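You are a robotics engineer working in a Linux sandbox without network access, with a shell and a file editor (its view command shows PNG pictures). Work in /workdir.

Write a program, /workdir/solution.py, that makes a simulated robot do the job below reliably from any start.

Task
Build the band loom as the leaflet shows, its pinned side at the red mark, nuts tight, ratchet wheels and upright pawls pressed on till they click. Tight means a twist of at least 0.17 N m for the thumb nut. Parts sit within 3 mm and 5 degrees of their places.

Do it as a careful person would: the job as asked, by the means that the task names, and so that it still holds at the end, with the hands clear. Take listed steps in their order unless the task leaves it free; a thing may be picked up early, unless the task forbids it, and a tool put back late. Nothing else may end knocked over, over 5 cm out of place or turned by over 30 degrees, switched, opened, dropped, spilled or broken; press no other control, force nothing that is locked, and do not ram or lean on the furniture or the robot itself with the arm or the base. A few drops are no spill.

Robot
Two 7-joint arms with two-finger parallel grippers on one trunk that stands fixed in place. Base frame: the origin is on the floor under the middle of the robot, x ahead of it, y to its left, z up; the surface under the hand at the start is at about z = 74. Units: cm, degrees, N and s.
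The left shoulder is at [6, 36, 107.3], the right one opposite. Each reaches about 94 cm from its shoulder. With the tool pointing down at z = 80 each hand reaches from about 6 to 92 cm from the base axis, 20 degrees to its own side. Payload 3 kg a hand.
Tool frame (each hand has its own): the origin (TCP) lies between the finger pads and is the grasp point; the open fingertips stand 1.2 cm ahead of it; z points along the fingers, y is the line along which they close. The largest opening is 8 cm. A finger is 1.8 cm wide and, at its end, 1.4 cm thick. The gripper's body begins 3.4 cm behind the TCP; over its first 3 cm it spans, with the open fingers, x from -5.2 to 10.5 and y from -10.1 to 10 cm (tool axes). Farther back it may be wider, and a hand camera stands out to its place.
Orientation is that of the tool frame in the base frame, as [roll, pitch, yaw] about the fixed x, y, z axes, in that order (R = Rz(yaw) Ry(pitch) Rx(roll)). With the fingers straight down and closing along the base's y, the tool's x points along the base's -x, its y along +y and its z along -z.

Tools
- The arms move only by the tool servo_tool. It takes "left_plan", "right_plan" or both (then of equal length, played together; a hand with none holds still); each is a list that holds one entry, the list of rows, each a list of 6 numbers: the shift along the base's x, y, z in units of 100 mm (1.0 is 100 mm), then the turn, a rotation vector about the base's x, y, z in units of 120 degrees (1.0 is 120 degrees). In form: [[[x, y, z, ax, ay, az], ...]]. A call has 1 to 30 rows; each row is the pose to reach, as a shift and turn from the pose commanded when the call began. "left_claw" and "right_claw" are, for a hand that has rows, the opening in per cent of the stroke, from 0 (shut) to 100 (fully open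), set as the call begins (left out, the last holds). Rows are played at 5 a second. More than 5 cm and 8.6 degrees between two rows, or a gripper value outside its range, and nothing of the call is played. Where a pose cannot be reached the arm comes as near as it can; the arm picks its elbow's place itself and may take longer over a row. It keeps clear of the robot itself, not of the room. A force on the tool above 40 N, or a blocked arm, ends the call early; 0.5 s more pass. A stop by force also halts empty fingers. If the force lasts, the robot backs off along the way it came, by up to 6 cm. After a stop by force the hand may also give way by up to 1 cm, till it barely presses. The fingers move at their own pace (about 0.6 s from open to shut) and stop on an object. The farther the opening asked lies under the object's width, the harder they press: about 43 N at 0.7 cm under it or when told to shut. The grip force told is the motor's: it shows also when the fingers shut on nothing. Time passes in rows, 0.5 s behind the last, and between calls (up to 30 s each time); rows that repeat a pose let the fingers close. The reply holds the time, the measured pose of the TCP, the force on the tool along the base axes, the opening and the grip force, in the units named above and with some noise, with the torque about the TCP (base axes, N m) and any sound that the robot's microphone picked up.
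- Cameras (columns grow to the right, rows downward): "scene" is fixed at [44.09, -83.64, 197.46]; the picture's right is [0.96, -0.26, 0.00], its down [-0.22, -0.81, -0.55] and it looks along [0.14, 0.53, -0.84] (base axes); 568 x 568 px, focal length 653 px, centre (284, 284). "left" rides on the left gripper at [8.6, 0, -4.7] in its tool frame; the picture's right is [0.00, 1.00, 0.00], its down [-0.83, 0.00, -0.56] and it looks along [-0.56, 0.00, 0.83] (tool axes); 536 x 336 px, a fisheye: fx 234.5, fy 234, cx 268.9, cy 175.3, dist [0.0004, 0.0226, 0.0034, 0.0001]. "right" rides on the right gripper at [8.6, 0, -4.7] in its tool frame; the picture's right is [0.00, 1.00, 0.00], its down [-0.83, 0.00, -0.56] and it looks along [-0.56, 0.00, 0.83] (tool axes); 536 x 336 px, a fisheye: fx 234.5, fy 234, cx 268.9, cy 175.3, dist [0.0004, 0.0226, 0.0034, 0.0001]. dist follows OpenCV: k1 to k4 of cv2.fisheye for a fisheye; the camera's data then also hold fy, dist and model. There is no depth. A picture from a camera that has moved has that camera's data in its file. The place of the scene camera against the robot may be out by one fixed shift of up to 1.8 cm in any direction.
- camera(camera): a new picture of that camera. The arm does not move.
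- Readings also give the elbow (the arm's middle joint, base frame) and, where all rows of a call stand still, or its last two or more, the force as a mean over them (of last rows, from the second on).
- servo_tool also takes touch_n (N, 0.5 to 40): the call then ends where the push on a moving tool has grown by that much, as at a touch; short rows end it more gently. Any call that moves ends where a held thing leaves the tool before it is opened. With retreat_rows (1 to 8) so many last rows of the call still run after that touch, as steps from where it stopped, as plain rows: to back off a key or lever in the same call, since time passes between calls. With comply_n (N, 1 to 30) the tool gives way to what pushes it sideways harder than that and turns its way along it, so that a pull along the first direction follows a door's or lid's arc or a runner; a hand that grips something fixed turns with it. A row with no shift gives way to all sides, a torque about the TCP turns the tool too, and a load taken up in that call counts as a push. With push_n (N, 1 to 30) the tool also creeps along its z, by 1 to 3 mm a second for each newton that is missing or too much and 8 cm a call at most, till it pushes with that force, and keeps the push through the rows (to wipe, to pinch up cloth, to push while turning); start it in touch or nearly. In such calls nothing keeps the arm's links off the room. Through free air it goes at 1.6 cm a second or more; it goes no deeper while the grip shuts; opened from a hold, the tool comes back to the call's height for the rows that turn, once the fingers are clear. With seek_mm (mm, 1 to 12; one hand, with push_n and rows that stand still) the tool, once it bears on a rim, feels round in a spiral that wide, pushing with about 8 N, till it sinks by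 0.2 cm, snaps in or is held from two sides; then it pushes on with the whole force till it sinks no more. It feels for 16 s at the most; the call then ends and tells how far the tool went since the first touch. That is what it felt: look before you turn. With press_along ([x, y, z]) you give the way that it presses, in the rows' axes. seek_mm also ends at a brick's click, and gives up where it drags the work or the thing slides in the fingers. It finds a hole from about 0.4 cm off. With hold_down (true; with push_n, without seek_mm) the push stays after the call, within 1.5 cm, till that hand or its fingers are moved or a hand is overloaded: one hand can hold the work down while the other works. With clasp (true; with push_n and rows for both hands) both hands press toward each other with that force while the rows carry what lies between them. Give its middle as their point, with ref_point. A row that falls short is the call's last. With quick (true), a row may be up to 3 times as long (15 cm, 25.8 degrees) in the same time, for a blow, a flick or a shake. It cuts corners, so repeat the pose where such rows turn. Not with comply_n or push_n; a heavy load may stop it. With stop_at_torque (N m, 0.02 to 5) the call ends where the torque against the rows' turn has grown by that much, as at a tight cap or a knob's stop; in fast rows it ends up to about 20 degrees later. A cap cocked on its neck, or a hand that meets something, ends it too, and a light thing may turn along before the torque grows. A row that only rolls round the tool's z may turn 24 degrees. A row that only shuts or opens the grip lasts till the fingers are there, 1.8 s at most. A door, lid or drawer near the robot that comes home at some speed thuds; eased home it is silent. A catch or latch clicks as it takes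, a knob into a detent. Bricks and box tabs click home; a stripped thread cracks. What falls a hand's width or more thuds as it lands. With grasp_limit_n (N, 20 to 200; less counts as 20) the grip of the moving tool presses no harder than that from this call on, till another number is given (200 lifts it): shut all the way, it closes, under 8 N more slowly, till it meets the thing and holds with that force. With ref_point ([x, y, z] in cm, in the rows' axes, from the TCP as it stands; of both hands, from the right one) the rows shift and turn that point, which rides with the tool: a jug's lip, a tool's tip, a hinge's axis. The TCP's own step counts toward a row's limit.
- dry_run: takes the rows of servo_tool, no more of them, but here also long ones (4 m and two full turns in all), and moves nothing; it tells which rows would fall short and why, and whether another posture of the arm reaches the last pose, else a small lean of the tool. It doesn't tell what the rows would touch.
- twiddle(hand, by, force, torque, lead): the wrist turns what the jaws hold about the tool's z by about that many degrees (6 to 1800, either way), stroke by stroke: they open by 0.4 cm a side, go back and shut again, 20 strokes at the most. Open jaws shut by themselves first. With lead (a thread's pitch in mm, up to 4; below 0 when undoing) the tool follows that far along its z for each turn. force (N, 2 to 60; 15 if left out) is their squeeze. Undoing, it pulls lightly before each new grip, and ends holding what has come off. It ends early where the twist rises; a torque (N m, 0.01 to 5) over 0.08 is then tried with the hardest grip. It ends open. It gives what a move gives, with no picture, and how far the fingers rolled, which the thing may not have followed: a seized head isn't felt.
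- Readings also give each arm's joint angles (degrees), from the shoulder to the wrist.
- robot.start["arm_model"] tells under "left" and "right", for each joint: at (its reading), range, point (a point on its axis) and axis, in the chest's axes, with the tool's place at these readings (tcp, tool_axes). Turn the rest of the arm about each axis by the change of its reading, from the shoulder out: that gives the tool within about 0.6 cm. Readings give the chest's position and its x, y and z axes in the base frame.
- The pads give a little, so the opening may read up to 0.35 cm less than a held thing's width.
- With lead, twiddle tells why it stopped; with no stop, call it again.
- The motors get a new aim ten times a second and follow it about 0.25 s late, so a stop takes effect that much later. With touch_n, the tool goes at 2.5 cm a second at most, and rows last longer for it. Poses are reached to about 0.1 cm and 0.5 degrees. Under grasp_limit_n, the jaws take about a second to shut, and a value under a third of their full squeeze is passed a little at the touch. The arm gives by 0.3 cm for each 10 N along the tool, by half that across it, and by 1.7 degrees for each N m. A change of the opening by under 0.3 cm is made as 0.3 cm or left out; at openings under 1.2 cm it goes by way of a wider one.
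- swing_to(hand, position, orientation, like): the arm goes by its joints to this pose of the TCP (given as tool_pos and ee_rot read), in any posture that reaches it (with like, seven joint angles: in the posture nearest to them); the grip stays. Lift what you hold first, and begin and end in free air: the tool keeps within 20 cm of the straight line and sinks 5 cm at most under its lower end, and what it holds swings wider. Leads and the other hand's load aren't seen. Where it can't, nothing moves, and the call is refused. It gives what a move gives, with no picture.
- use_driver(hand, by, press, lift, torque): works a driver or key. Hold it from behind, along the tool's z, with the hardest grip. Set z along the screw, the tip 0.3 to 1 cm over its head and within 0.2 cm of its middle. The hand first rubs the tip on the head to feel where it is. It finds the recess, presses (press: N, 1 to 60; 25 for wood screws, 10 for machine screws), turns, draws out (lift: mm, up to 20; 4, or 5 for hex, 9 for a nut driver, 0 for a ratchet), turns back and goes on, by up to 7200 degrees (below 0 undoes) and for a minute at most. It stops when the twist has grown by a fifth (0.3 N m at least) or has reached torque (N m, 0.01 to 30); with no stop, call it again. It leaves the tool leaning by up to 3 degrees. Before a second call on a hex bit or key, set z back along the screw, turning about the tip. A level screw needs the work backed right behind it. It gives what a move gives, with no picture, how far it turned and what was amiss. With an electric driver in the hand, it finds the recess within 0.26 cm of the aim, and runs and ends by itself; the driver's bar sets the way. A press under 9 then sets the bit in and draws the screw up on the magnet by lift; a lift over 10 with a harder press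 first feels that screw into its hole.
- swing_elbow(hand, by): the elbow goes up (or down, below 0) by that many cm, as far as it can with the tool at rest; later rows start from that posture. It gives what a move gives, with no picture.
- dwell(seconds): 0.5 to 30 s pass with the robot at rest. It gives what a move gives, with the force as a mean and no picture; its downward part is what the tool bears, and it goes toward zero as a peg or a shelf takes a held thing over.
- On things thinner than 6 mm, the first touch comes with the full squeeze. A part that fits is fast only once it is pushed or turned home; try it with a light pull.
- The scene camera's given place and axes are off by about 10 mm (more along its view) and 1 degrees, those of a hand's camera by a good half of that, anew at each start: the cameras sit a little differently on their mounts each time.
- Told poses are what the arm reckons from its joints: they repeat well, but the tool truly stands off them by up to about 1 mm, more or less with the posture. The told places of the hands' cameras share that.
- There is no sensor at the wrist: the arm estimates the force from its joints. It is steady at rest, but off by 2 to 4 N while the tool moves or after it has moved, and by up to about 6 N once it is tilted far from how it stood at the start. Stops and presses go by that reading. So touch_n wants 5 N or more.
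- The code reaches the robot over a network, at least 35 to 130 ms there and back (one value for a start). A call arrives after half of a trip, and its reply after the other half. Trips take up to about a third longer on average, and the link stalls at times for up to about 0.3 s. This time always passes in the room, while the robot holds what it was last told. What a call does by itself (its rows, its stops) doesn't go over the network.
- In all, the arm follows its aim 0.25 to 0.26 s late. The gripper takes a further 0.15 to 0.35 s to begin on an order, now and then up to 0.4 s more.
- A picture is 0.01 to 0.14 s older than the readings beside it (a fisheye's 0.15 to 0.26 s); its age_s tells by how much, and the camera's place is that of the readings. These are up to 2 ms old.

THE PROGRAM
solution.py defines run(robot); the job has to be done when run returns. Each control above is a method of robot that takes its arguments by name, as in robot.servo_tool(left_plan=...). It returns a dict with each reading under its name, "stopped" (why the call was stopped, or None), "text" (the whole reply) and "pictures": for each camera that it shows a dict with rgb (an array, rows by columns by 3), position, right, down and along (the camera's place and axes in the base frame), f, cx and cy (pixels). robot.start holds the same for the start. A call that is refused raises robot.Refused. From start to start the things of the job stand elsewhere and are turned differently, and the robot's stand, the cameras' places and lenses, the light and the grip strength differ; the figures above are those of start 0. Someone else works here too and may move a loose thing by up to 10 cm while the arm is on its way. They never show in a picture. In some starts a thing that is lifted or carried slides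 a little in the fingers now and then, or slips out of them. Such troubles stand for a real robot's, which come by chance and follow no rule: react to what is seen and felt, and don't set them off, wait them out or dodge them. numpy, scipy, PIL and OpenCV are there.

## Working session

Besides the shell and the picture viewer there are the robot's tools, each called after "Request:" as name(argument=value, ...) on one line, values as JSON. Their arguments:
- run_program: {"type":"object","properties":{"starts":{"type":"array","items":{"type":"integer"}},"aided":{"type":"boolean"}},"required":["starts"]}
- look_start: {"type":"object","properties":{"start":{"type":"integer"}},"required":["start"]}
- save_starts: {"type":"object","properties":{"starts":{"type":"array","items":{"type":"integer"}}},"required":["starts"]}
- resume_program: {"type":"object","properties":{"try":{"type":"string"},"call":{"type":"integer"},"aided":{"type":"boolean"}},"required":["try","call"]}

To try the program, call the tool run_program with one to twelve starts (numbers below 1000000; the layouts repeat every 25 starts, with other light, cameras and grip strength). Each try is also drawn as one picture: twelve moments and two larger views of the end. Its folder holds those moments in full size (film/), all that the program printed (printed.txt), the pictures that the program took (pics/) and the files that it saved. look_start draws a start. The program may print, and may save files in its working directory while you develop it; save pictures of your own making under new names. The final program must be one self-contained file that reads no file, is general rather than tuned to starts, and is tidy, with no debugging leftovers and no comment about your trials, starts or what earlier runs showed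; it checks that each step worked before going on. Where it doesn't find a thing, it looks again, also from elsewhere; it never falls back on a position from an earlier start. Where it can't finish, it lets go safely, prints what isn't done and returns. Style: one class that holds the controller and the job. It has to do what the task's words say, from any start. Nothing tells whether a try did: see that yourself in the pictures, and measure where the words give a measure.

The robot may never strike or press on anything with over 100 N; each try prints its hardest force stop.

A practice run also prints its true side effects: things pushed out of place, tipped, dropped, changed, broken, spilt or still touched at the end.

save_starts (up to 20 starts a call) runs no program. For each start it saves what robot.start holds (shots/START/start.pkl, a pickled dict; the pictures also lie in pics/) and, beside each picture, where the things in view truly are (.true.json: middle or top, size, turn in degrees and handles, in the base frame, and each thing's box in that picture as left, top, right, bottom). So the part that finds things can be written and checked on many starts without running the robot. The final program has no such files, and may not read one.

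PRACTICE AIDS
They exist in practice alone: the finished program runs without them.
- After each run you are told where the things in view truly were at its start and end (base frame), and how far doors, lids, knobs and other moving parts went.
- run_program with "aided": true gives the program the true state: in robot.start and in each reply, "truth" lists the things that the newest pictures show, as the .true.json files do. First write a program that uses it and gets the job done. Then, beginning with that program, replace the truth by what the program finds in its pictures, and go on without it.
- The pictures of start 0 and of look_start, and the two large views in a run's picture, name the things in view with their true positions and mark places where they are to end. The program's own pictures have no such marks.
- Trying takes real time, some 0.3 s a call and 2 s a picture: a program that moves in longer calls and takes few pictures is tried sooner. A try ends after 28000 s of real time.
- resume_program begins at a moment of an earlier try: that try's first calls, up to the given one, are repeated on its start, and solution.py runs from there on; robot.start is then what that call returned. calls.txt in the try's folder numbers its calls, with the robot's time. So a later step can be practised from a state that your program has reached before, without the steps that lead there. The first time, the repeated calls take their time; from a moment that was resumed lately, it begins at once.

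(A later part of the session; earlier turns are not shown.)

```bash
cd /workdir && cat src/e_find.py src/f_arms.py
```

```text
# ---------------------------------------------------------------- finding things by colour

# Means and spreads of log red/green, log blue/green and log brightness, all against the table's colour.
TINTS = {"table": ((0.0, 0.0, -0.1), (0.06, 0.06, 0.35)), "brown": ((0.41, -0.08, -0.15), (0.08, 0.07, 0.3)),
         "red": ((1.25, 0.1, 0.25), (0.3, 0.1, 0.35)), "orange": ((0.6, -0.24, 0.0), (0.09, 0.09, 0.35)),
         "blue": ((-0.45, 0.72, 0.05), (0.17, 0.17, 0.35)), "pale": ((0.29, -0.22, 0.3), (0.06, 0.08, 0.3)),
         "teal": ((-0.5, 0.12, -0.4), (0.2, 0.07, 0.35)), "black": ((0.12, 0.1, -1.1), (0.09, 0.09, 0.3)),
         "grey": ((0.13, 0.1, 0.2), (0.05, 0.05, 0.35)), "brass": ((0.34, -0.78, 0.25), (0.12, 0.18, 0.45))}
CELL = 0.3
# The heights in its own frame at which each kind is looked for, and its main colour.
LOOKS = {"base": ((1.9,), "brown"), "pinned": ((8.2, 4.0), "pale"), "plain": ((8.2, 4.0), "pale"),
         "heddle": ((13.0, 4.0), "teal"), "board": ((4.6, 2.8), "orange"), "warp": ((0.5,), "red"), "cloth": ((0.5,), "blue"),
         "roller": ((0.2,), "orange"), "rail": ((1.0,), "brown"), "wheel": ((0.6,), "black"), "pawl": ((0.9,), "red"),
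         "nut": ((0.9,), "brass"), "panel rack": ((), "grey"), "board rack": ((2.1,), "grey"), "cradle": ((3.2,), "grey")}
# The turn about the upright after which a kind looks the same again.
PERIOD = {"board": 180, "heddle": 180, "roller": 180, "rail": 180, "wheel": 22.5, "nut": 15}
# What stands in each rack, and where.
RACKED = {"panel rack": [("pinned", lying(0, -3, 0, 1.8)), ("plain", lying(0, 3, 180, 1.8))],
          "board rack": [("heddle", lying(4.8, 0, 0, 0.4)), ("board", lying(-0.05, 0, 0, 0.4)), ("board", lying(-4.7, 0, 0, 0.4))],
          "cradle": [("warp", lying(-8.3, 0, 0, 2.95)), ("cloth", lying(-2.3, 0, 0, 2.95)),
                     ("roller", lying(3.7, 0, 0, 2.95)), ("roller", lying(8.7, 0, 0, 2.95))]}


def level_grid(box, height, cell=CELL):
    x, y = np.meshgrid(np.arange(box[0], box[1], cell), np.arange(box[2], box[3], cell))
    return np.stack([x, y, np.full_like(x, height)], -1)


def table_colour(views):
    colours = []
    for view in views:
        pixels = project(view, level_grid((58, 95, -65, 65), TABLE, 1.0))
        colours.append(sample(view.image, pixels)[in_picture(view, pixels)] + 1)
    colours = np.concatenate(colours)
    green = colours[:, 1] / colours[:, 0]
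    return np.median(colours[(green > np.percentile(green, 50)) & (green < np.percentile(green, 90))], axis=0)


def tints(view):
    """For each named colour, how likely each pixel is to show it."""
    if not hasattr(view, "tints"):
        log = np.log((cv2.GaussianBlur(view.image, (3, 3), 0.7) + 1) / view.mount.table)
        traits = np.stack([log[..., 0] - log[..., 1], log[..., 2] - log[..., 1], log.max(2)], -1)
        odds = {name: (1 + (((traits - mean) / spread) ** 2).sum(2) / 6) ** -4 for name, (mean, spread) in TINTS.items()}
        total = sum(odds.values()) + 0.003
        view.tints = {name: (value / total).astype(np.float32) for name, value in odds.items()}
    return view.tints


def unexplained(view, things):
    """A mask of the pixels that show none of the things."""
    rows, columns = view.rgb.shape[:2]
    pixels = np.stack(np.meshgrid(np.arange(1, columns, 3), np.arange(1, rows, 3)), -1)
    camera = eye(view)
    far = carry(camera, 150 * to_rays(view, pixels.reshape(-1, 2)))
    free = in_picture(view, pixels) & ~hidden(far, camera[:3, 3], view.shades + things).reshape(pixels.shape[:2])
    return cv2.resize(free.astype(np.float32), (columns, rows))


def plan_of(views, masks, grid, stuffs):
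    """For each colour, how well the views agree that it is found at the points of a grid."""
    sums, total = dict.fromkeys(stuffs, 0.0), 0.1
    for view, mask in zip(views, masks):
        pixels = project(view, grid)
        weight = sample(mask, pixels, cv2.BORDER_CONSTANT) * np.minimum(1, 35 / np.linalg.norm(grid - eye(view)[:3, 3], axis=2)) ** 3
        total = total + weight
        for stuff in stuffs:
            sums[stuff] = sums[stuff] + weight * sample(tints(view)[stuff], pixels)
    return {stuff: (value / total).astype(np.float32) for stuff, value in sums.items()}


def stencil(thing, offset, height, patch):
    """For each colour, the weights that a level cut through a thing gives to a patch of the plan."""
    depth = depth_in(thing.shape, carry(inverse(offset), patch.reshape(-1, 3)) * (1, 1, 0) + (0, 0, height))
    inside, stuff = depth.min(1).reshape(patch.shape[:2]) < 0.02, thing.shape.stuff[depth.argmin(1)].reshape(patch.shape[:2])
    away = cv2.distanceTransform((~inside).astype(np.uint8), cv2.DIST_L2, 3) * CELL
    cuts = {s: inside & (stuff == s) for s in TINTS if (inside & (stuff == s)).sum() > 8}
    weights = {s: cut / cut.sum() / len(cuts) for s, cut in cuts.items()}
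    ring = (away > 0.4) & (away < 1.3)
    weights[LOOKS[thing.kind][1]] -= 0.6 * ring / ring.sum()
    return weights


def likeliest(views, others, group, box):
    """The merit and the pose of the place in a box where the colours of a group show best, its first thing
    standing upright at the height it has now. What the other things explain is left out."""
    level = group[0].pose[2, 3]
    offsets = [inverse(group[0].pose) @ thing.pose for thing in group]
    size = max(np.hypot(*carry(offset, thing.shape.skin)[:, :2].T).max() for thing, offset in zip(group, offsets))
    size = np.ceil((size + 1.3) / CELL) * CELL
    patch = level_grid((-size, size + CELL / 2, -size, size + CELL / 2), 0.0)
    masks = [unexplained(view, others) for view in views]
    layers = []
    for thing, offset in zip(group, offsets):
        for height in LOOKS[thing.kind][0]:
            weights = stencil(thing, offset, height, patch)
            grid = level_grid(box, level + offset[2, 3] + height)
            layers.append([(plan, weights[stuff]) for stuff, plan in plan_of(views, masks, grid, weights).items()])
    best = (-1.0, group[0].pose)
    for yaw in np.arange(0, PERIOD.get(group[0].kind, 360), np.clip(45 / size, 2.5, 10)):
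        twist = cv2.getRotationMatrix2D((len(patch) // 2,) * 2, -float(yaw), 1)
        merit = sum(cv2.filter2D(plan, -1, cv2.warpAffine(weights, twist, patch.shape[:2]), borderType=cv2.BORDER_CONSTANT)
                    for layer in layers for plan, weights in layer) / len(layers)
        if merit.max() > best[0]:
            best = (float(merit.max()), lying(*grid.reshape(-1, 3)[merit.argmax(), :2], yaw, level))
    return best


def colour_share(views, things, thing):
    """How much of what the views should show of a thing has the thing's colours, and how many samples tell."""
    shape, found = thing.shape, []
    middle = shape.middle[depth_in(shape, shape.skin).argmin(1)]
    inner = shape.skin + np.clip(middle - shape.skin, -0.2, 0.2)
    for view in views:
        camera, points = eye(view)[:3, 3], carry(thing.pose, inner)
        pixels = project(view, points)
        keep = in_picture(view, pixels) & ~hidden(points, camera, view.shades + [t for t in things if t is not thing])
        start = carry(inverse(thing.pose), camera)
        stuffs = shape.stuff[ray_hits(shape, start, inner - start).argmin(1)]
        for stuff in set(stuffs[keep]) & set(TINTS):
            found += list(sample(tints(view)[stuff], pixels[None, keep & (stuffs == stuff)])[0])
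    return float(np.sum(found) / max(len(found), 1)), len(found)


def pins_seen(views, things, panel):
    """How much brass shows where a panel would have its pins."""
    points = carry(panel.pose, [(u, v, PIN_W - SLAB) for u in (-PIN_U, PIN_U) for v in (-1.2, -1.45, -1.7)])
    others = [thing for thing in things if thing is not panel] + [Record(shape=SHAPES["plain"], pose=panel.pose)]
    found = []
    for view in views:
        pixels = project(view, points)
        keep = in_picture(view, pixels) & ~hidden(points, eye(view)[:3, 3], others + view.shades, grow=0.05)
        found += list(sample(tints(view)["brass"], pixels[None])[0][keep])
    return np.sum(found) / max(len(found), 1)


def table_plan(views, things):
    """The polygon round the table top, and the points in it where something stands that is no part of the job."""
    grid = level_grid((40, 100, -95, 95), TABLE, 0.5)
    agreed = plan_of(views, [unexplained(view, things) for view in views], grid, ["table"])["table"]
    bare, covered = (cv2.morphologyEx(mask.astype(np.uint8), cv2.MORPH_OPEN, np.ones((5, 5), np.uint8)) for mask in (agreed > 0.5, agreed < 0.2))
    _, labels, sizes, _ = cv2.connectedComponentsWithStats(bare)
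    border = cv2.convexHull(grid[labels == 1 + sizes[1:, cv2.CC_STAT_AREA].argmax()][:, :2].astype(np.float32))
    points = grid[covered > 0][:, :2]
    strange = cKDTree(cloud(things)[:, :2]).query(points)[0] > 5
    return Record(outline=border, clutter=points[strange & [cv2.pointPolygonTest(border, tuple(point), True) > 1.5 for point in points]])


def new_thing(kind, pose, rack=None):
    """A thing of the job. Its rack is what it stands in and moves with; the base is the rack of seated parts."""
    return Record(kind=kind, shape=SHAPES[kind], pose=pose, rack=rack)


def put_at(group, pose):
    """Moves a group of things as one body, so that the first has this pose."""
    change = pose @ np.linalg.inv(group[0].pose)
    for thing in group:
        thing.pose = change @ thing.pose

# ---------------------------------------------------------------- arms

SHOULDER = {"left": np.array([6.0, 36.0, 107.3]), "right": np.array([6.0, -36.0, 107.3])}
SPIN_RANGE = {"left": (-209.0, 119.0), "right": (-119.0, 209.0)}
UPPER_ARM, FOREARM, STRETCH = 32.66, 39.27, 71.6


def wrist(hand, tool):
    """The middle of the wrist as seen from the shoulder, and the level way out to the tool."""
    along = tool[:3, 2]
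    flange = tool[:3, 3] - 20.7 * along - SHOULDER[hand]
    out = unit(flange - (flange @ along) * along)
    return flange - 8.8 * out, out


def spin(hand, tool):
    """How far the last joint is turned from where the camera faces the shoulder."""
    out = wrist(hand, tool)[1]
    middle = np.mean(SPIN_RANGE[hand])
    return middle + wrap(np.degrees(np.arctan2(-out @ tool[:3, 1], -out @ tool[:3, 0])) - middle)


def bearing(hand, point):
    """The heading from the shoulder to a point."""
    return np.degrees(np.arctan2(point[1] - SHOULDER[hand][1], point[0] - SHOULDER[hand][0]))


def reaches(hand, tool, spare=0.0):
    low, high = SPIN_RANGE[hand]
    return np.linalg.norm(wrist(hand, tool)[0]) < STRETCH - spare and low + 8 < spin(hand, tool) < high - 8


def within_reach(hand, tool):
    """The pose drawn in toward the shoulder as far as the arm's length demands."""
    for _ in range(3):
        centre = wrist(hand, tool)[0]
        tool = moved(tool, -unit(centre * (1, 1, 0)) * max(0.0, np.linalg.norm(centre) - STRETCH + 0.3))
    return tool


def stretch_of(hand, start, end, pace=4.5, twist=7.5):
    """Poses from start to end in even steps. A long turn goes the way round that the last joint allows."""
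    step, (first, last) = gap(start, end), (bearing(hand, tool[:3, 3]) + spin(hand, tool) for tool in (start, end))
    yaw = last - first if max(start[2, 2], end[2, 2]) < -0.5 else 0.0
    yaw = yaw if abs(yaw) > 90 else 0.0
    step[3:] = gap(start, turn(z=-yaw) @ end)[3:]
    count = int(max(1, np.ceil(np.linalg.norm(step[:3]) / pace), np.ceil((np.linalg.norm(step[3:]) + abs(yaw)) / twist)))
    return [moved(moved(start, step * share), np.array([0, 0, 0, 0, 0, yaw * share])) for share in np.arange(1, count + 1) / count]
```

```bash
cd /workdir && cat src/g_plan.py
```

```text
# ---------------------------------------------------------------- planning grips and paths

FACING = turn(x=90)
# A nut slides on till this far over the rail, and is first run down to this height; the pitch of its thread.
THREAD, SNUG_NUT, PITCH = 0.62, 0.1, 0.1
# The leaflet's steps: what is done, to which kind of part, and that part's seat in the loom's frame.
STEPS = ([("set in", "pinned", lying(0, -ROW, 0, SLAB)), ("set in", "plain", lying(0, ROW, 180, SLAB))]
         + [("set in", "board", shift(u, 0, SLAB)) for u in (BOARD_U, -BOARD_U)] + [("set in", "heddle", shift(0, 0, SLAB))]
         + [("set in", "roller", shift(u, 0, ROLLER_W)) for u in (-ROLLER_U, ROLLER_U)]
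         + [("set in", "warp", shift(-BEAM_U, 0, BEAM_W)), ("set in", "cloth", shift(BEAM_U, 0, BEAM_W))]
         + [("set in", "rail", shift(0, v, PANEL_TOP)) for v in (ROW, -ROW)]
         + [(action, "nut", shift(u, v, RAIL_TOP + THREAD)) for u, v in STUDS for action in ("set in", "run down")]
         + [("tighten", "nut", shift(u, v, RAIL_TOP)) for u, v in STUDS + STUDS[::2]]
         + [("press on", "wheel", shift(u, -5.55, BEAM_W) @ FACING) for u in (-BEAM_U, BEAM_U)]
         + [("press on", "pawl", shift(u, -5.5, PIN_W) @ FACING @ turn(z=90)) for u in (-PIN_U, PIN_U)])
# For each kind: its width in the fingers, how far it goes into its seat, and its height when on the table.
WIDTH = {"pinned": 1.5, "plain": 1.5, "board": 0.8, "heddle": 0.6, "roller": 1.4, "warp": 3.8, "cloth": 3.0,
         "rail": 1.5, "nut": 2.4, "wheel": 2.4, "pawl": 1.8}
ENTRY = {"pinned": 1.4, "plain": 1.4, "board": 8.5, "heddle": 8.5, "roller": 0.95, "warp": 1.3, "cloth": 1.3,
         "rail": 2.5, "nut": 0.7, "wheel": 1.4, "pawl": 1.1}
REST = {"pinned": 1.4, "plain": 1.4, "board": 0.0, "heddle": 0.0, "roller": 0.7, "warp": 1.9, "cloth": 1.5,
        "rail": 0.0, "nut": 0.0, "wheel": 0.0, "pawl": 0.0}
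ROLLING = ("roller", "warp", "cloth")
GAPE = 1.1
FOREARM_SHAPE = make_shape([block(5.0, (-6, 13), 5.0, "arm", 1), block((-30, 0), (-6, 13), 4.5, "arm")], plain=(0, 1))


@lru_cache
def grips(kind):
    """The ways to hold a kind, each as a cost and the tool's pose in the kind's frame."""
    def over(point, yaws, leans, cost=0.0, floor=None):
        for yaw in yaws:
            for lean in leans:
                tips = 1.2 * np.cos(np.radians(lean)) + 0.9 * abs(np.sin(np.radians(lean)))
                height = point[2] if floor is None else floor + tips
                yield cost + abs(lean) / 10, pointing_down((point[0], point[1], height), yaw, lean)

    if kind in ("pinned", "plain"):
        options = [over((u, 0, 7.3), (0, 180), (0, 7, 14, -7, -14, -25, -35), abs(u) / 2) for u in (0, 2, -2, 6.8, -6.8)]
    elif kind == "board":
        options = [over((0, 0, 4.9), (90, -90), (0, 8, -8)), over((0, -4.2, 4.6), (-90,), (-35, -45)),
                   over((0, -4.2, 4.6), (90,), (33, 40))]
    elif kind == "heddle":
        options = [over((0, 0, 14.3), (90, -90), (0, 8, 16, 24, -12, -24, -36))]
    elif kind in ROLLING:
        options = [over((0, v, max(0.3, 1.45 - REST[kind])), (90, -90), (0, 10, -10, -20, -30), abs(v) / 2) for v in (0, 1.2, -1.2)]
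    elif kind == "rail":
        options = [over((u, 0, 0), (0, 180), (0, 8, -10, -20), abs(u) / 8, 0.3) for u in (0, 3, -3, 6.5, -6.5)]
    elif kind == "nut":
        options = [over((0, 0, 0), (0,), (0, 10, 20, -15, -30), 0, 0.25)]
    elif kind == "wheel":
        options = [over((0, 0, 0), (0,), (0, 10, 18, -15, -25), 0, 0.95), over((0.9, 0, 0), (0,), (-26, -30, -33, -36, -40), 1, 1.2)]
    else:
        options = [over((-0.5, 0, 0), (180, 0), (0, 10, 18, -15, -30), 0, 0.3)]
    return [option for group in options for option in group]


@lru_cache
def likenesses(kind):
    """The turns after which a kind is as it was, each with a cost, the cheapest first."""
    rolls = (0, 12, -12, 22, -22, 32, -32, 42, -42) if kind in ROLLING else (0,)
    return [(abs(roll) / 20, turn(z=yaw) @ turn(y=roll)) for roll in rolls for yaw in np.arange(0, 360, PERIOD.get(kind, 360))]


def cloud(things):
    return np.vstack([carry(thing.pose, thing.shape.skin) for thing in things])


def room(shape, pose, points):
    """The distance from a shape to the nearest of some points, up to 3."""
    local = pose[:3, :3].T @ points.T - (pose[:3, 3] @ pose[:3, :3])[:, None]
    near = ((local > shape.low[:, None] - 3) & (local < shape.high[:, None] + 3)).all(0)
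    return depth_in(shape, local[:, near].T).min(initial=3.0)


def hand_room(hand, tool, width, points):
    """The distance from a gripper and its forearm to the table and to some points."""
    shape, centre = hand_shape(round(width, 1)), wrist(hand, tool)[0]
    length, along = np.linalg.norm(centre), unit(centre)
    bend = (UPPER_ARM ** 2 - FOREARM ** 2 + length ** 2) / (2 * length)
    elbow = along * bend + unit(UP - along[2] * along) * np.sqrt(max(0.0, UPPER_ARM ** 2 - bend ** 2))
    back = unit(elbow - centre)
    side = unit(np.cross(UP, -back))
    back = back @ turn(*(12 * side))[:3, :3].T
    frame = shift(*(SHOULDER[hand] + centre))
    frame[:3, :3] = np.array([-back, side, np.cross(side, back)]).T
    forearm = room(FOREARM_SHAPE, frame, points)
    return min(forearm, room(shape, tool, points), carry(tool, shape.skin)[:, 2].min() - TABLE)


def hold_cost(hand, part, pose, hold, points):
    """The cost of a hold on a part that is at a pose, or inf. The open hand has to come and go along its
    fingers, the shut one along the part's way into its seat."""
    tool, out, width = pose @ hold, pose[:3, 2], WIDTH[part.kind]
    level = out[2] < 0.5
    if level and (tool[2, 0] < 0.9 or tool[2, 2] > 0.02) or not level and not reaches(hand, tool, 0.5 * (pose[2, 3] > TABLE + 0.1)):
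        return np.inf
    if part.kind == "nut" and pose[2, 3] > TABLE + 1 and tool[2, 2] > -0.999:
        return np.inf
    both, clear = np.vstack([points, carry(pose, part.shape.skin)]), 3.0
    for way, opening, obstacles in ((-tool[:3, 2], width + GAPE, both), (out, width, points)):
        for back in (0.0, 1.0, 2.5, 4.0):
            clear = min(clear, hand_room(hand, moved(tool, way * back), opening, obstacles) + 0.15 * min(back, 1))
            if clear < 0.12:
                return np.inf
    if level:
        return 10 * abs(tool[2, 1])
    strain = max(0.0, np.linalg.norm(wrist(hand, tool)[0]) - STRETCH + 3) ** 2 / 4
    return strain + max(0.0, 1 - clear) + abs(spin(hand, tool) - np.mean(SPIN_RANGE[hand])) / 400


def holds(part, pose, points, choices):
    """For each choice of hand and grip that works on a part at a pose: its cost and the tool's pose in the part's frame."""
    found = {}
    for hand, number in choices:
        price, grip = grips(part.kind)[number]
        best = np.inf
        for cost, likeness in likenesses(part.kind):
            if cost < best:
                cost += hold_cost(hand, part, pose, likeness @ grip, points)
                if cost < best:
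                    best, found[hand, number] = cost, (cost + price / 2, likeness @ grip)
    return found


def cheapest(taking, leaving, goal):
    """The best carry that is among both sets of holds, or None."""
    shared = [Record(hand=key[0], take=taking[key][1], leave=leaving[key][1], goal=goal, cost=taking[key][0] + leaving[key][0])
              for key in leaving if key in taking]
    return min(shared, key=lambda plan: plan.cost, default=None)


def plan_carry(part, goals, things, rests=(), hands=HANDS):
    """The next carry that brings a part toward the first of some goals that can be had, or None. If no single
    grip serves at both ends, it goes to a rest where the part can be taken anew: in a grip that serves, if there
    is such a rest, else in that grip by the other hand."""
    points = cloud([thing for thing in things if thing is not part])
    choices = list(product(HANDS, range(len(grips(part.kind)))))
    taking, leaving = holds(part, part.pose, points, choices), {}
    for goal in goals:
        leaving = holds(part, goal, points, [choice for choice in (choices if rests else taking) if choice[0] in hands])
        plan = cheapest(taking, leaving, goal)
        if plan:
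            return plan
    rests = list(rests) if taking and leaving else []
    serving = sorted(leaving, key=lambda choice: leaving[choice][0])[:6]
    for extra, wanted in ((10, serving), (20, [(OTHER[hand], number) for hand, number in serving])):
        relays = []
        for rest in rests:
            onward = [cost for cost, _ in holds(part, rest, points, wanted).values()]
            plan = onward and cheapest(taking, holds(part, rest, points, taking), rest)
            if plan:
                plan.cost += min(onward) + extra
                relays.append(plan)
            if len(relays) == 4:
                break
        if relays:
            return min(relays, key=lambda plan: plan.cost)
    return None


def plan_backing(rail, goal, things):
    """For each hand that can hold the rail right behind a goal, the tool's pose in the rail's frame."""
    points, found = cloud([thing for thing in things if thing is not rail]), {}
    u = np.copysign(6.5, (inverse(rail.pose) @ goal)[0, 3])
    for hand in HANDS:
        tries = [pointing_down((u, 0, 1.55), yaw, lean) for yaw in (0, 180) for lean in (0, 8, -8)]
        costs = [hold_cost(hand, rail, rail.pose, hold, points) + 50 * (1 + hold[2, 2]) for hold in tries]
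        if min(costs) < np.inf:
            found[hand] = tries[np.argmin(costs)]
    return found


def over_nut(hand, nut, roll):
    """The tool's pose for turning a nut, with the fingertips clear of the rail."""
    return pointing_down((*nut.pose[:2, 3], TABLE + RAIL_TOP + 1.65), bearing(hand, nut.pose[:2, 3]) + roll)


def free_places(part, things, table, near, clear=2.2):
    """Poses in which a part can rest on the table, well clear of the things, the nearest to a point first."""
    others = cKDTree(np.vstack([cloud([thing for thing in things if thing is not part])[:, :2], table.clutter]))
    spots = level_grid((45, 86, -75, 75), TABLE + REST[part.kind], 3.0).reshape(-1, 3)
    for x, y, z in sorted(spots, key=lambda spot: np.linalg.norm(spot[:2] - near)):
        for yaw in np.arange(0, PERIOD.get(part.kind, 360), 45 if part.kind == "board" else 90):
            pose = lying(x, y, yaw, z)
            corners = carry(pose, [(a[0], b[1], 0) for a in (part.shape.low, part.shape.high) for b in (part.shape.low, part.shape.high)])
            if (min(cv2.pointPolygonTest(table.outline, tuple(corner[:2]), True) for corner in corners) > 2.0
                    and others.query(carry(pose, part.shape.skin)[:, :2], distance_upper_bound=6)[0].min() > clear):
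                yield pose


def clear_above(hand, tool, width, things):
    """A pose drawn within reach and raised till the hand is clear of the things."""
    points, tool = cloud(things), within_reach(hand, tool)
    while tool[2, 3] < 105 and hand_room(hand, tool, width, points) < 1.5:
        tool = within_reach(hand, moved(tool, UP))
    return tool


def route(hand, start, goal, width, things, load=None):
    """Poses that lead a hand and its load from start to goal, over the things at the lowest safe level.
    The last stretch down is slow."""
    points = cloud([thing for thing in things if thing is not load])
    held = load and inverse(start) @ load.pose

    def safe(tool):
        return hand_room(hand, tool, width, points) > 1.3 and (load is None or room(load.shape, tool @ held, points) > 1.5)

    for level in np.arange(min(start[2, 3], goal[2, 3], 110), 112, 2.0):
        first, last = (within_reach(hand, moved(pose, UP * max(0.0, level - pose[2, 3]))) for pose in (start, goal))
        if all(safe(within_reach(hand, tool)) for tool in [first] + stretch_of(hand, first, last, 1.5, 6.0)):
            break
    pace, near = 3.5 if load else 4.5, within_reach(hand, moved(goal, UP * np.clip(last[2, 3] - goal[2, 3], 0, 4)))
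    path = stretch_of(hand, start, first, pace) + [first] if first[2, 3] > start[2, 3] + 0.1 else []
    path += [within_reach(hand, tool) for tool in stretch_of(hand, first, last, pace)] + [last]
    descent = stretch_of(hand, last, near, 2.5) + stretch_of(hand, near, goal, 1.0)
    if min(hand_room(hand, tool, width, points) for tool in descent) < -0.2:
        raise RuntimeError("the %s hand has no room where it is to go" % hand)
    return path + descent


def footprint_room(base, pose, points):
    return room(base.shape, pose, points * (1, 1, 0) + (0, 0, TABLE + 1))


def slide_of(start, end):
    """Poses in which the base slides over the table from start to end."""
    step = gap(start, end)
    count = int(max(1, np.ceil(np.linalg.norm(step[:3]) + abs(step[5]) / 4)))
    return [moved(start, step * share) for share in np.arange(count + 1) / count]


def plan_site(base, things, table):
    """The path of the base to the table's edge, between the racks. It turns its red mark to the front on the
    way, at a place where its feet stay on the table."""
    racks, y = cloud([thing for thing in things if thing.kind in RACKED]), base.pose[1, 3]
    edge = max(min(x for x in np.arange(40, 70, 0.25) if cv2.pointPolygonTest(table.outline, (x, y + side), False) >= 0)
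               for side in (-16, 16))
    askew = np.radians(min(abs(wrap(heading(base.pose) + 90)), 68))
    pivot = edge + 7.3 * np.cos(askew) + 16 * np.sin(askew)
    paths = []
    for aside in sorted(np.arange(-6.0, 6.5), key=lambda aside: abs(y + aside)):
        marks = [base.pose, lying(pivot, y + aside, heading(base.pose)), lying(pivot, y + aside, -90), lying(edge + 7.3, y + aside, -90)]
        paths.append([base.pose] + [pose for start, end in zip(marks, marks[1:]) for pose in slide_of(start, end)[1:]])
    return max(paths, key=lambda path: min(2.0, *(footprint_room(base, pose, racks) for pose in path[::-2])))


def plan_slide(path, things):
    """The longest first part of a path along which two hands can lead the base by its studs, and their holds."""
    points, found = cloud(things), {hand: [] for hand in HANDS}
    marks = sorted({*range(0, len(path), 3), len(path) - 1})
    for hand, (u, v), lean, yaw in product(HANDS, STUDS, (0, 15, 30), range(0, 360, 30)):
        hold, tools = pointing_down((u, v, STUD_TOP - 2.0), yaw, lean), []
        for tool in (path[mark] @ hold for mark in marks):
            if not reaches(hand, tool, 1.0) or hand_room(hand, tool, 2.5, points) < 1 or tools and abs(spin(hand, tool) - spin(hand, tools[-1])) > 90:
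                break
            tools.append(tool)
        if tools:
            cost = lean + max(np.linalg.norm(wrist(hand, tool)[0]) + abs(spin(hand, tool)) / 20 for tool in tools)
            found[hand].append(Record(cost=cost, u=u, hold=hold, y=np.array([tool[1, 3] for tool in tools])))
    options = [(0, 0.0, None)]
    for left, right in product(found["left"], found["right"]):
        count = min(len(left.y), len(right.y))
        count = int(np.cumprod(left.y[:count] > right.y[:count] - 3).sum())
        if left.u != right.u and count > 1:
            options.append((marks[count - 1] + 1, -left.cost - right.cost, {"left": left.hold, "right": right.hold}))
    length, _, pair = max(options, key=lambda option: option[:2])
    return path[:length], pair
```

```bash
cd /workdir && sed -n 1,300p src/h_builder.py
```

```text
# ---------------------------------------------------------------- the job

# Pairs of lookouts for the two hands: x, y, yaw and lean.
LOOKOUTS = (((57, 50, 0, 0), (57, -22, 0, 0)), ((57, 14, 0, 0), (57, -60, 0, 0)),
            ((72, 8, -180, -18), (74, -52, 180, -18)), ((74, 44, -180, -18), (72, -18, 180, -18)))
PARKING = {"left": pointing_down((48, 47, 105)), "right": pointing_down((48, -47, 105))}
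# Where a hand ends up when it swings from pointing down to pointing ahead, and the joint angles for both.
AHEAD = {"left": pointing_down((54, 8, 104), 180, -90), "right": pointing_down((54, -8, 104), 180, -90)}
DOWN_POSTURE, AHEAD_POSTURE = [-6, -18, -6, 140, -3, 58, -10], [45, 5, 0, 145, -130, 68, -18]
WHOLE_TABLE = (48, 99, -76, 70)
# How far off a thing that stands on the table may be, and how far to search for it.
FLAT, ROUGH = (1, 1, 0.05, 0.1, 0.1, 3), (0.4, 0.4, 0.01, 0.01, 0.01, 2)
# The same for a part in the fingers, in the tool's axes: where it was taken, and after it has slid.
SNUG, SNUG_ROUGH = (0.08, 0.03, 0.05, 0.1, 0.2, 0.2), (0.08, 0.02, 0.05, 0.01, 0.2, 0.1)
SLID, SLID_ROUGH = (0.3, 0.03, 0.3, 0.2, 3, 0.3), (0.25, 0.02, 0.25, 0.01, 2, 0.1)
HOVER = 4.5
# The angle of one stroke on a nut, and the twist to reach (N m).
STROKE, TIGHT = 280, 0.27


class LoomBuilder:
    """Finds the parts, slides the base to the table's edge and seats the parts in the leaflet's order."""

    def __init__(self, robot):
        self.robot, self.readings = robot, robot.start
        self.aim = {hand: self.tool(hand) for hand in HANDS}
        self.told = {hand: inverse(self.tool(hand)) @ self.camera_pose(robot.start["pictures"][hand]) for hand in HANDS}
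        self.mount = {hand: Record(pose=self.told[hand]) for hand in HANDS}
        self.load = dict.fromkeys(HANDS)
        self.things, self.base, self.table = [], None, None

    # ------------------------------------------------------------ arms and cameras

    def tool(self, hand):
        pose = shift(*self.readings[hand + "_tool_pos"])
        pose[:3, :3] = Rotation.from_euler("xyz", self.readings[hand + "_ee_rot"], degrees=True).as_matrix()
        return pose

    def width(self, hand):
        return self.readings[hand + "_width"]

    @staticmethod
    def camera_pose(picture):
        pose = shift(*picture["position"])
        pose[:3, :3] = Rotation.from_matrix(np.array([picture[k] for k in ("right", "down", "along")]).T).as_matrix()
        return pose

    def note(self, readings):
        """Takes in a reply: held parts go with their hands."""
        self.readings = readings
        for hand, load in self.load.items():
            if load:
                load.part.pose = self.tool(hand) @ load.held

    def play(self, paths, rest=0, **options):
        """Leads hands through poses, and tells whether they came to the end unhindered."""
        count = max(map(len, paths.values())) + rest
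        paths = {hand: path + path[-1:] * (count - len(path)) for hand, path in paths.items()}
        done = 0
        while done < count:
            rows = {hand: np.array([gap(self.aim[hand], pose) for pose in path[done:done + 30]]) for hand, path in paths.items()}
            wide = np.flatnonzero(np.max([np.linalg.norm(r[:, 3:], axis=1) for r in rows.values()], axis=0) > 165)
            size = wide[0] if len(wide) else min(30, count - done)
            plans = {hand + "_plan": [(r[:size] / (10, 10, 10, 120, 120, 120)).tolist()] for hand, r in rows.items()}
            self.note(self.robot.servo_tool(**plans, **options))
            done += size
            stopped = self.readings["stopped"]
            for hand, path in paths.items():
                if not stopped and "push_n" not in options:
                    self.aim[hand] = path[done - 1]
                elif "touch_n" in options and "on the row's line" in stopped:
                    way = unit(gap(self.aim[hand], path[done - 1])[:3])
                    self.aim[hand] = moved(self.aim[hand], way * (gap(self.aim[hand], self.tool(hand))[:3] @ way))
                else:
                    self.aim[hand] = self.tool(hand)
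            for hand in paths:
                if self.load[hand] and "(%s hand): the held thing left" % hand in (stopped or ""):
                    self.lose(hand)
            if stopped:
                return False
        return True

    def lose(self, hand):
        """Notes that a part has slipped from the fingers: it is back in its rack, or else on the table below."""
        load, self.load[hand] = self.load[hand], None
        part, (x, y) = load.part, load.part.pose[:2, 3]
        if load.rack and np.linalg.norm(load.origin[:2, 3] - (x, y)) < 0.5:
            part.pose, part.rack = load.origin, load.rack
        else:
            part.pose = lying(x, y, heading(part.pose), TABLE + REST[part.kind])
        raise RuntimeError("the %s slipped from the fingers" % part.kind)

    def go(self, hand, goal, pace=3.0, rest=0, **options):
        return self.play({hand: stretch_of(hand, self.aim[hand], goal, pace)}, rest, **options)

    def set_fingers(self, width, *hands):
        self.play({hand: [self.aim[hand]] for hand in hands}, **{hand + "_claw": 12.5 * width for hand in hands})

    def travel(self, hand, goal, width=None):
        """Takes a hand over the things to a pose."""
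        load = self.load[hand] and self.load[hand].part
        path = route(hand, self.aim[hand], goal, width or self.width(hand), self.things, load)
        options = {} if width is None else {hand + "_claw": 12.5 * width}
        if not self.play({hand: path}, rest=2, **options):
            raise RuntimeError("the %s hand was stopped on its way: %s" % (hand, self.readings["stopped"]))

    def park(self, hand):
        if np.linalg.norm(gap(self.aim[hand], PARKING[hand])) > 5:
            self.travel(hand, PARKING[hand])

    def swing(self, hand, goal, posture):
        """Goes by the joints to a pose with the fingers pointing ahead or down."""
        angles = [180, -90, 0] if goal[0, 2] > 0.5 else [180, 0, 180]
        self.note(self.robot.swing_to(hand=hand, position=goal[:3, 3].tolist(), orientation=angles, like=posture))
        self.aim[hand] = self.tool(hand)

    def line_up(self, hand, goal, way):
        """Brings the held part exactly to a pose. It always arrives along the same way, since the joints stick a little."""
        load, aim = self.load[hand], goal
        for _ in range(4):
            tool = aim @ inverse(load.held)
            self.play({hand: stretch_of(hand, self.aim[hand], moved(tool, -0.8 * way), 2.0) + [moved(tool, -0.4 * way), tool]}, rest=2)
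            miss = gap(load.part.pose, goal)
            ends = miss[:3] + np.cross(np.radians(miss[3:]), (load.part.shape.skin * (1, 1, 0)) @ goal[:3, :3].T)
            if np.linalg.norm(np.cross(ends, way), axis=1).max() < 0.05 and np.linalg.norm(miss[3:]) < 0.5 and abs(miss[:3] @ way) < 0.15:
                break
            aim = moved(aim, 0.8 * miss)

    def look(self, hand):
        """A view from a hand's camera. A picture is older than its pose, so it waits till the arm has stopped creeping."""
        for _ in range(3):
            before = self.tool(hand)
            self.note(self.robot.dwell(seconds=0.5))
            if (np.abs(gap(before, self.tool(hand))) < (0.08,) * 3 + (0.15,) * 3).all():
                break
        picture = self.robot.camera(camera=hand)["pictures"][hand]
        shades = [Record(shape=finger_shade(round(self.width(hand), 1)), pose=self.tool(hand)),
                  Record(shape=hand_shape(round(self.width(OTHER[hand]), 1)), pose=self.tool(OTHER[hand]))]
        return Record(rgb=picture["rgb"], image=picture["rgb"].astype(np.float32), dist=np.array(picture["dist"]),
                      focus=np.array([picture["f"], picture["fy"]]), centre=np.array([picture["cx"], picture["cy"]]),
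                      tool=self.camera_pose(picture) @ inverse(self.told[hand]), mount=self.mount[hand], shades=shades)

    # ------------------------------------------------------------ knowing where things are

    def group(self, thing):
        """The things that move together with one, the carrier first."""
        carrier = thing.rack or thing
        return [carrier] + [other for other in self.things if other.rack is carrier]

    def look_round(self):
        """Views of the whole table from above."""
        views = []
        self.play({hand: stretch_of(hand, self.aim[hand], within_reach(hand, moved(self.aim[hand], (105 - self.aim[hand][2, 3]) * UP)))
                   for hand in HANDS})
        for spots in LOOKOUTS:
            goals = {hand: pointing_down((x, y, 105), yaw, lean) for hand, (x, y, yaw, lean) in zip(HANDS, spots)}
            self.play({hand: stretch_of(hand, self.aim[hand], goals[hand]) for hand in HANDS}, rest=2)
            views += [self.look(hand) for hand in HANDS]
        return views

    def find(self, views, kind):
        """Adds the likeliest new thing of a kind, with what stands in it, and gives that group."""
        first = new_thing(kind, lying(0, 0, 0))
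        group = [first] + [new_thing(inside, first.pose @ offset, first) for inside, offset in RACKED.get(kind, ())]
        put_at(group, likeliest(views, self.things, group, WHOLE_TABLE)[1])
        self.things += group
        return group

    def survey(self):
        """Finds the table and all things on it, and how the hands' cameras truly sit."""
        views, mounts = self.look_round(), list(self.mount.values())
        for mount in mounts:
            mount.table = table_colour([view for view in views if view.mount is mount])
        large = [self.find(views, kind) for kind in ("base", "panel rack", "board rack", "cradle")]
        for mount in mounts:
            fit([view for view in views if view.mount is mount], self.things, large[:1], FLAT, (0.3, 0.3, 0.01, 0.01, 0.01, 0.7), [mount])
        for group in large[1:]:
            fit(views, self.things, [group], FLAT, ROUGH)
        fit(views, self.things, large, FLAT, None, mounts)
        for kind in ["rail", "wheel", "pawl"] * 2 + ["nut"] * 4:
            fit(views, self.things, [self.find(views, kind)], FLAT, ROUGH)
        fit(views, self.things, [[thing] for thing in self.things], FLAT, None, mounts)
        pinned, plain = large[1][1:]
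        if pins_seen(views, self.things, plain) > pins_seen(views, self.things, pinned):
            pinned.pose, plain.pose = plain.pose, pinned.pose
        self.base, self.table = large[0][0], table_plan(views, self.things)

    def refit(self, views, thing):
        """Corrects the place of a standing thing, and tells whether it is about where it was thought to be."""
        group, before = self.group(thing), (thing.rack or thing).pose
        phases = (0, 7.5, -7.5) if group[0].kind == "wheel" else (0,)
        found = best_fit(views, self.things, group, [before @ turn(z=phase) for phase in phases], FLAT, ROUGH)
        if found.share > 0.5 and colour_share(views, self.things, thing)[0] > 0.3:
            return True
        put_at(group, before)
        return False

    def refit_loom(self, views):
        """Corrects the place of the loom by its base and side panels, since the other parts have play."""
        firm = [thing for thing in self.group(self.base) if thing.kind in ("base", "pinned", "plain")]
        others = [Record(pose=self.base.pose)] + [thing for thing in self.group(self.base) if thing.kind not in ("base", "pinned", "plain")]
        found = fit(views, self.things, [firm], (0.3, 0.3, 0.04, 0.04, 0.04, 0.7), (0.25, 0.25, 0.01, 0.01, 0.01, 0.6))[0]
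        put_at(others, self.base.pose)
        if found.share < 0.4:
            raise RuntimeError("the loom is not where it was")

    def find_again(self, hand, thing, moved_away=True):
        """Looks for a thing that is not where it was: round its old place from three sides, then all over the table."""
        group, views = self.group(thing), []
        others = [other for other in self.things if all(other is not member for member in group)]
        (x, y), reach = group[0].pose[:2, 3], 13 + np.linalg.norm(group[0].shape.high[:2])
        for side in (0, 60, -60, None):
            if side is None:
                views, box = self.look_round(), WHOLE_TABLE
            else:
                self.travel(hand, within_reach(hand, pointing_down((x, y, 99), bearing(hand, (x, y)) + side) @ shift(x=6)))
                views, box = views + [self.look(hand)], (x - reach, x + reach, y - reach, y + reach)
            if not moved_away and self.refit(views, thing):
                return
            put_at(group, likeliest(views, others, group, box)[1])
            if self.refit(views, thing):
                return
        raise RuntimeError("the %s cannot be found" % thing.kind)

    def refit_load(self, hand, views):
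        """Corrects where the held part sits in the fingers, and notes if it has slid or tilted in them."""
        load, tool = self.load[hand], self.tool(hand)
        group = [Record(shape=hand_shape(0.0), pose=tool), load.part]
        share, pose = fit(views, self.things, [group], SNUG, SNUG_ROUGH)[0].share, group[0].pose
        slides = [shift(x, 0, z) @ turn(y=tilt) for x, z in ((0, 0), (0, 0.7), (0, -0.7), (0.7, 0), (-0.7, 0)) for tilt in (0, 6, -6, 12, -12)]
        for _ in range(3):
            found = best_fit(views, self.things, group, [pose @ slide for slide in slides[:1 if share > 0.75 else None]], SLID, SLID_ROUGH)
            if found.share < share + 0.08:
                break
            share, pose = found.share, group[0].pose
        put_at(group, pose)
        load.held = inverse(tool) @ load.part.pose
        load.slid |= (np.abs(gap(tool, pose)) > (0.45,) * 3 + (3,) * 3).any()

    # ------------------------------------------------------------ taking and leaving

    def grasp(self, hand, part, take):
        """Shuts a hand on a part. Tells whether it has it."""
        width, views = WIDTH[part.kind], []
        for aside in (9.0, 0.0) if part.kind == "rail" and part.rack is None else (0.0,):
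            spot = part.pose @ take @ shift(aside, 0, -HOVER)
            self.travel(hand, clear_above(hand, spot, width + GAPE, self.things) if aside else spot, width + GAPE)
            views.append(self.look(hand))
        if not self.refit(views, part):
            self.find_again(hand, part)
            return False
        tool = part.pose @ take
        self.go(hand, tool @ shift(z=-HOVER + 0.5))
        if self.go(hand, tool, 0.5, touch_n=9) or np.linalg.norm(gap(self.tool(hand), tool)[:3]) < 0.3:
            self.set_fingers(0, hand)
            if -0.45 < self.width(hand) - width < 0.25:
                return True
            self.set_fingers(width + GAPE, hand)
        self.go(hand, tool @ shift(z=-HOVER))
        return False

    def pick(self, part, plan):
        """Takes a part and lifts it out of what it stands in. Tells whether that worked."""
        hand = plan.hand
        self.park(OTHER[hand])
        if not self.grasp(hand, part, plan.take):
            return False
        off = gap(inverse(plan.take), inverse(self.tool(hand)) @ part.pose) * (1, 0, 1, 0, 1, 0)
        self.load[hand] = Record(part=part, held=moved(inverse(plan.leave), off), origin=part.pose, rack=part.rack, slid=False)
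        part.rack = None
        self.go(hand, moved(self.aim[hand], 2.5 * UP), 0.8)
        return True

    def let_go(self, hand, back=HOVER):
        """Opens the fingers a little and draws them off the part."""
        self.load[hand] = None
        self.set_fingers(self.width(hand) + GAPE + 0.1, hand)
        self.go(hand, self.aim[hand] @ shift(z=-back), 1.5, rest=2)

    def set_down(self, hand, goal):
        """Stands the held part on the table."""
        load = self.load[hand]
        self.travel(hand, moved(goal, 1.5 * UP) @ inverse(load.held))
        self.refit_load(hand, [self.look(hand)])
        self.go(hand, moved(goal, 0.5 * UP) @ inverse(load.held))
        self.go(hand, moved(goal, -0.1 * UP) @ inverse(load.held), 0.2, touch_n=6)
        self.let_go(hand)
        load.part.pose = goal

    def fetch(self, parts, goals, hands=HANDS):
        """Takes one of some parts in a grip that serves at one of some goals, by way of a rest on the table
        if need be. Gives the plan of that carry."""
        for _ in range(6):
            near = np.array([self.base.pose[0, 3] + 8, self.base.pose[1, 3] / 2])
            plans = [(plan_carry(part, goals, self.things, free_places(part, self.things, self.table, near), hands), part) for part in parts]
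            plan, part = min(plans, key=lambda pair: pair[0].cost if pair[0] else np.inf)
            if plan is None:
                break
            if self.pick(part, plan):
```

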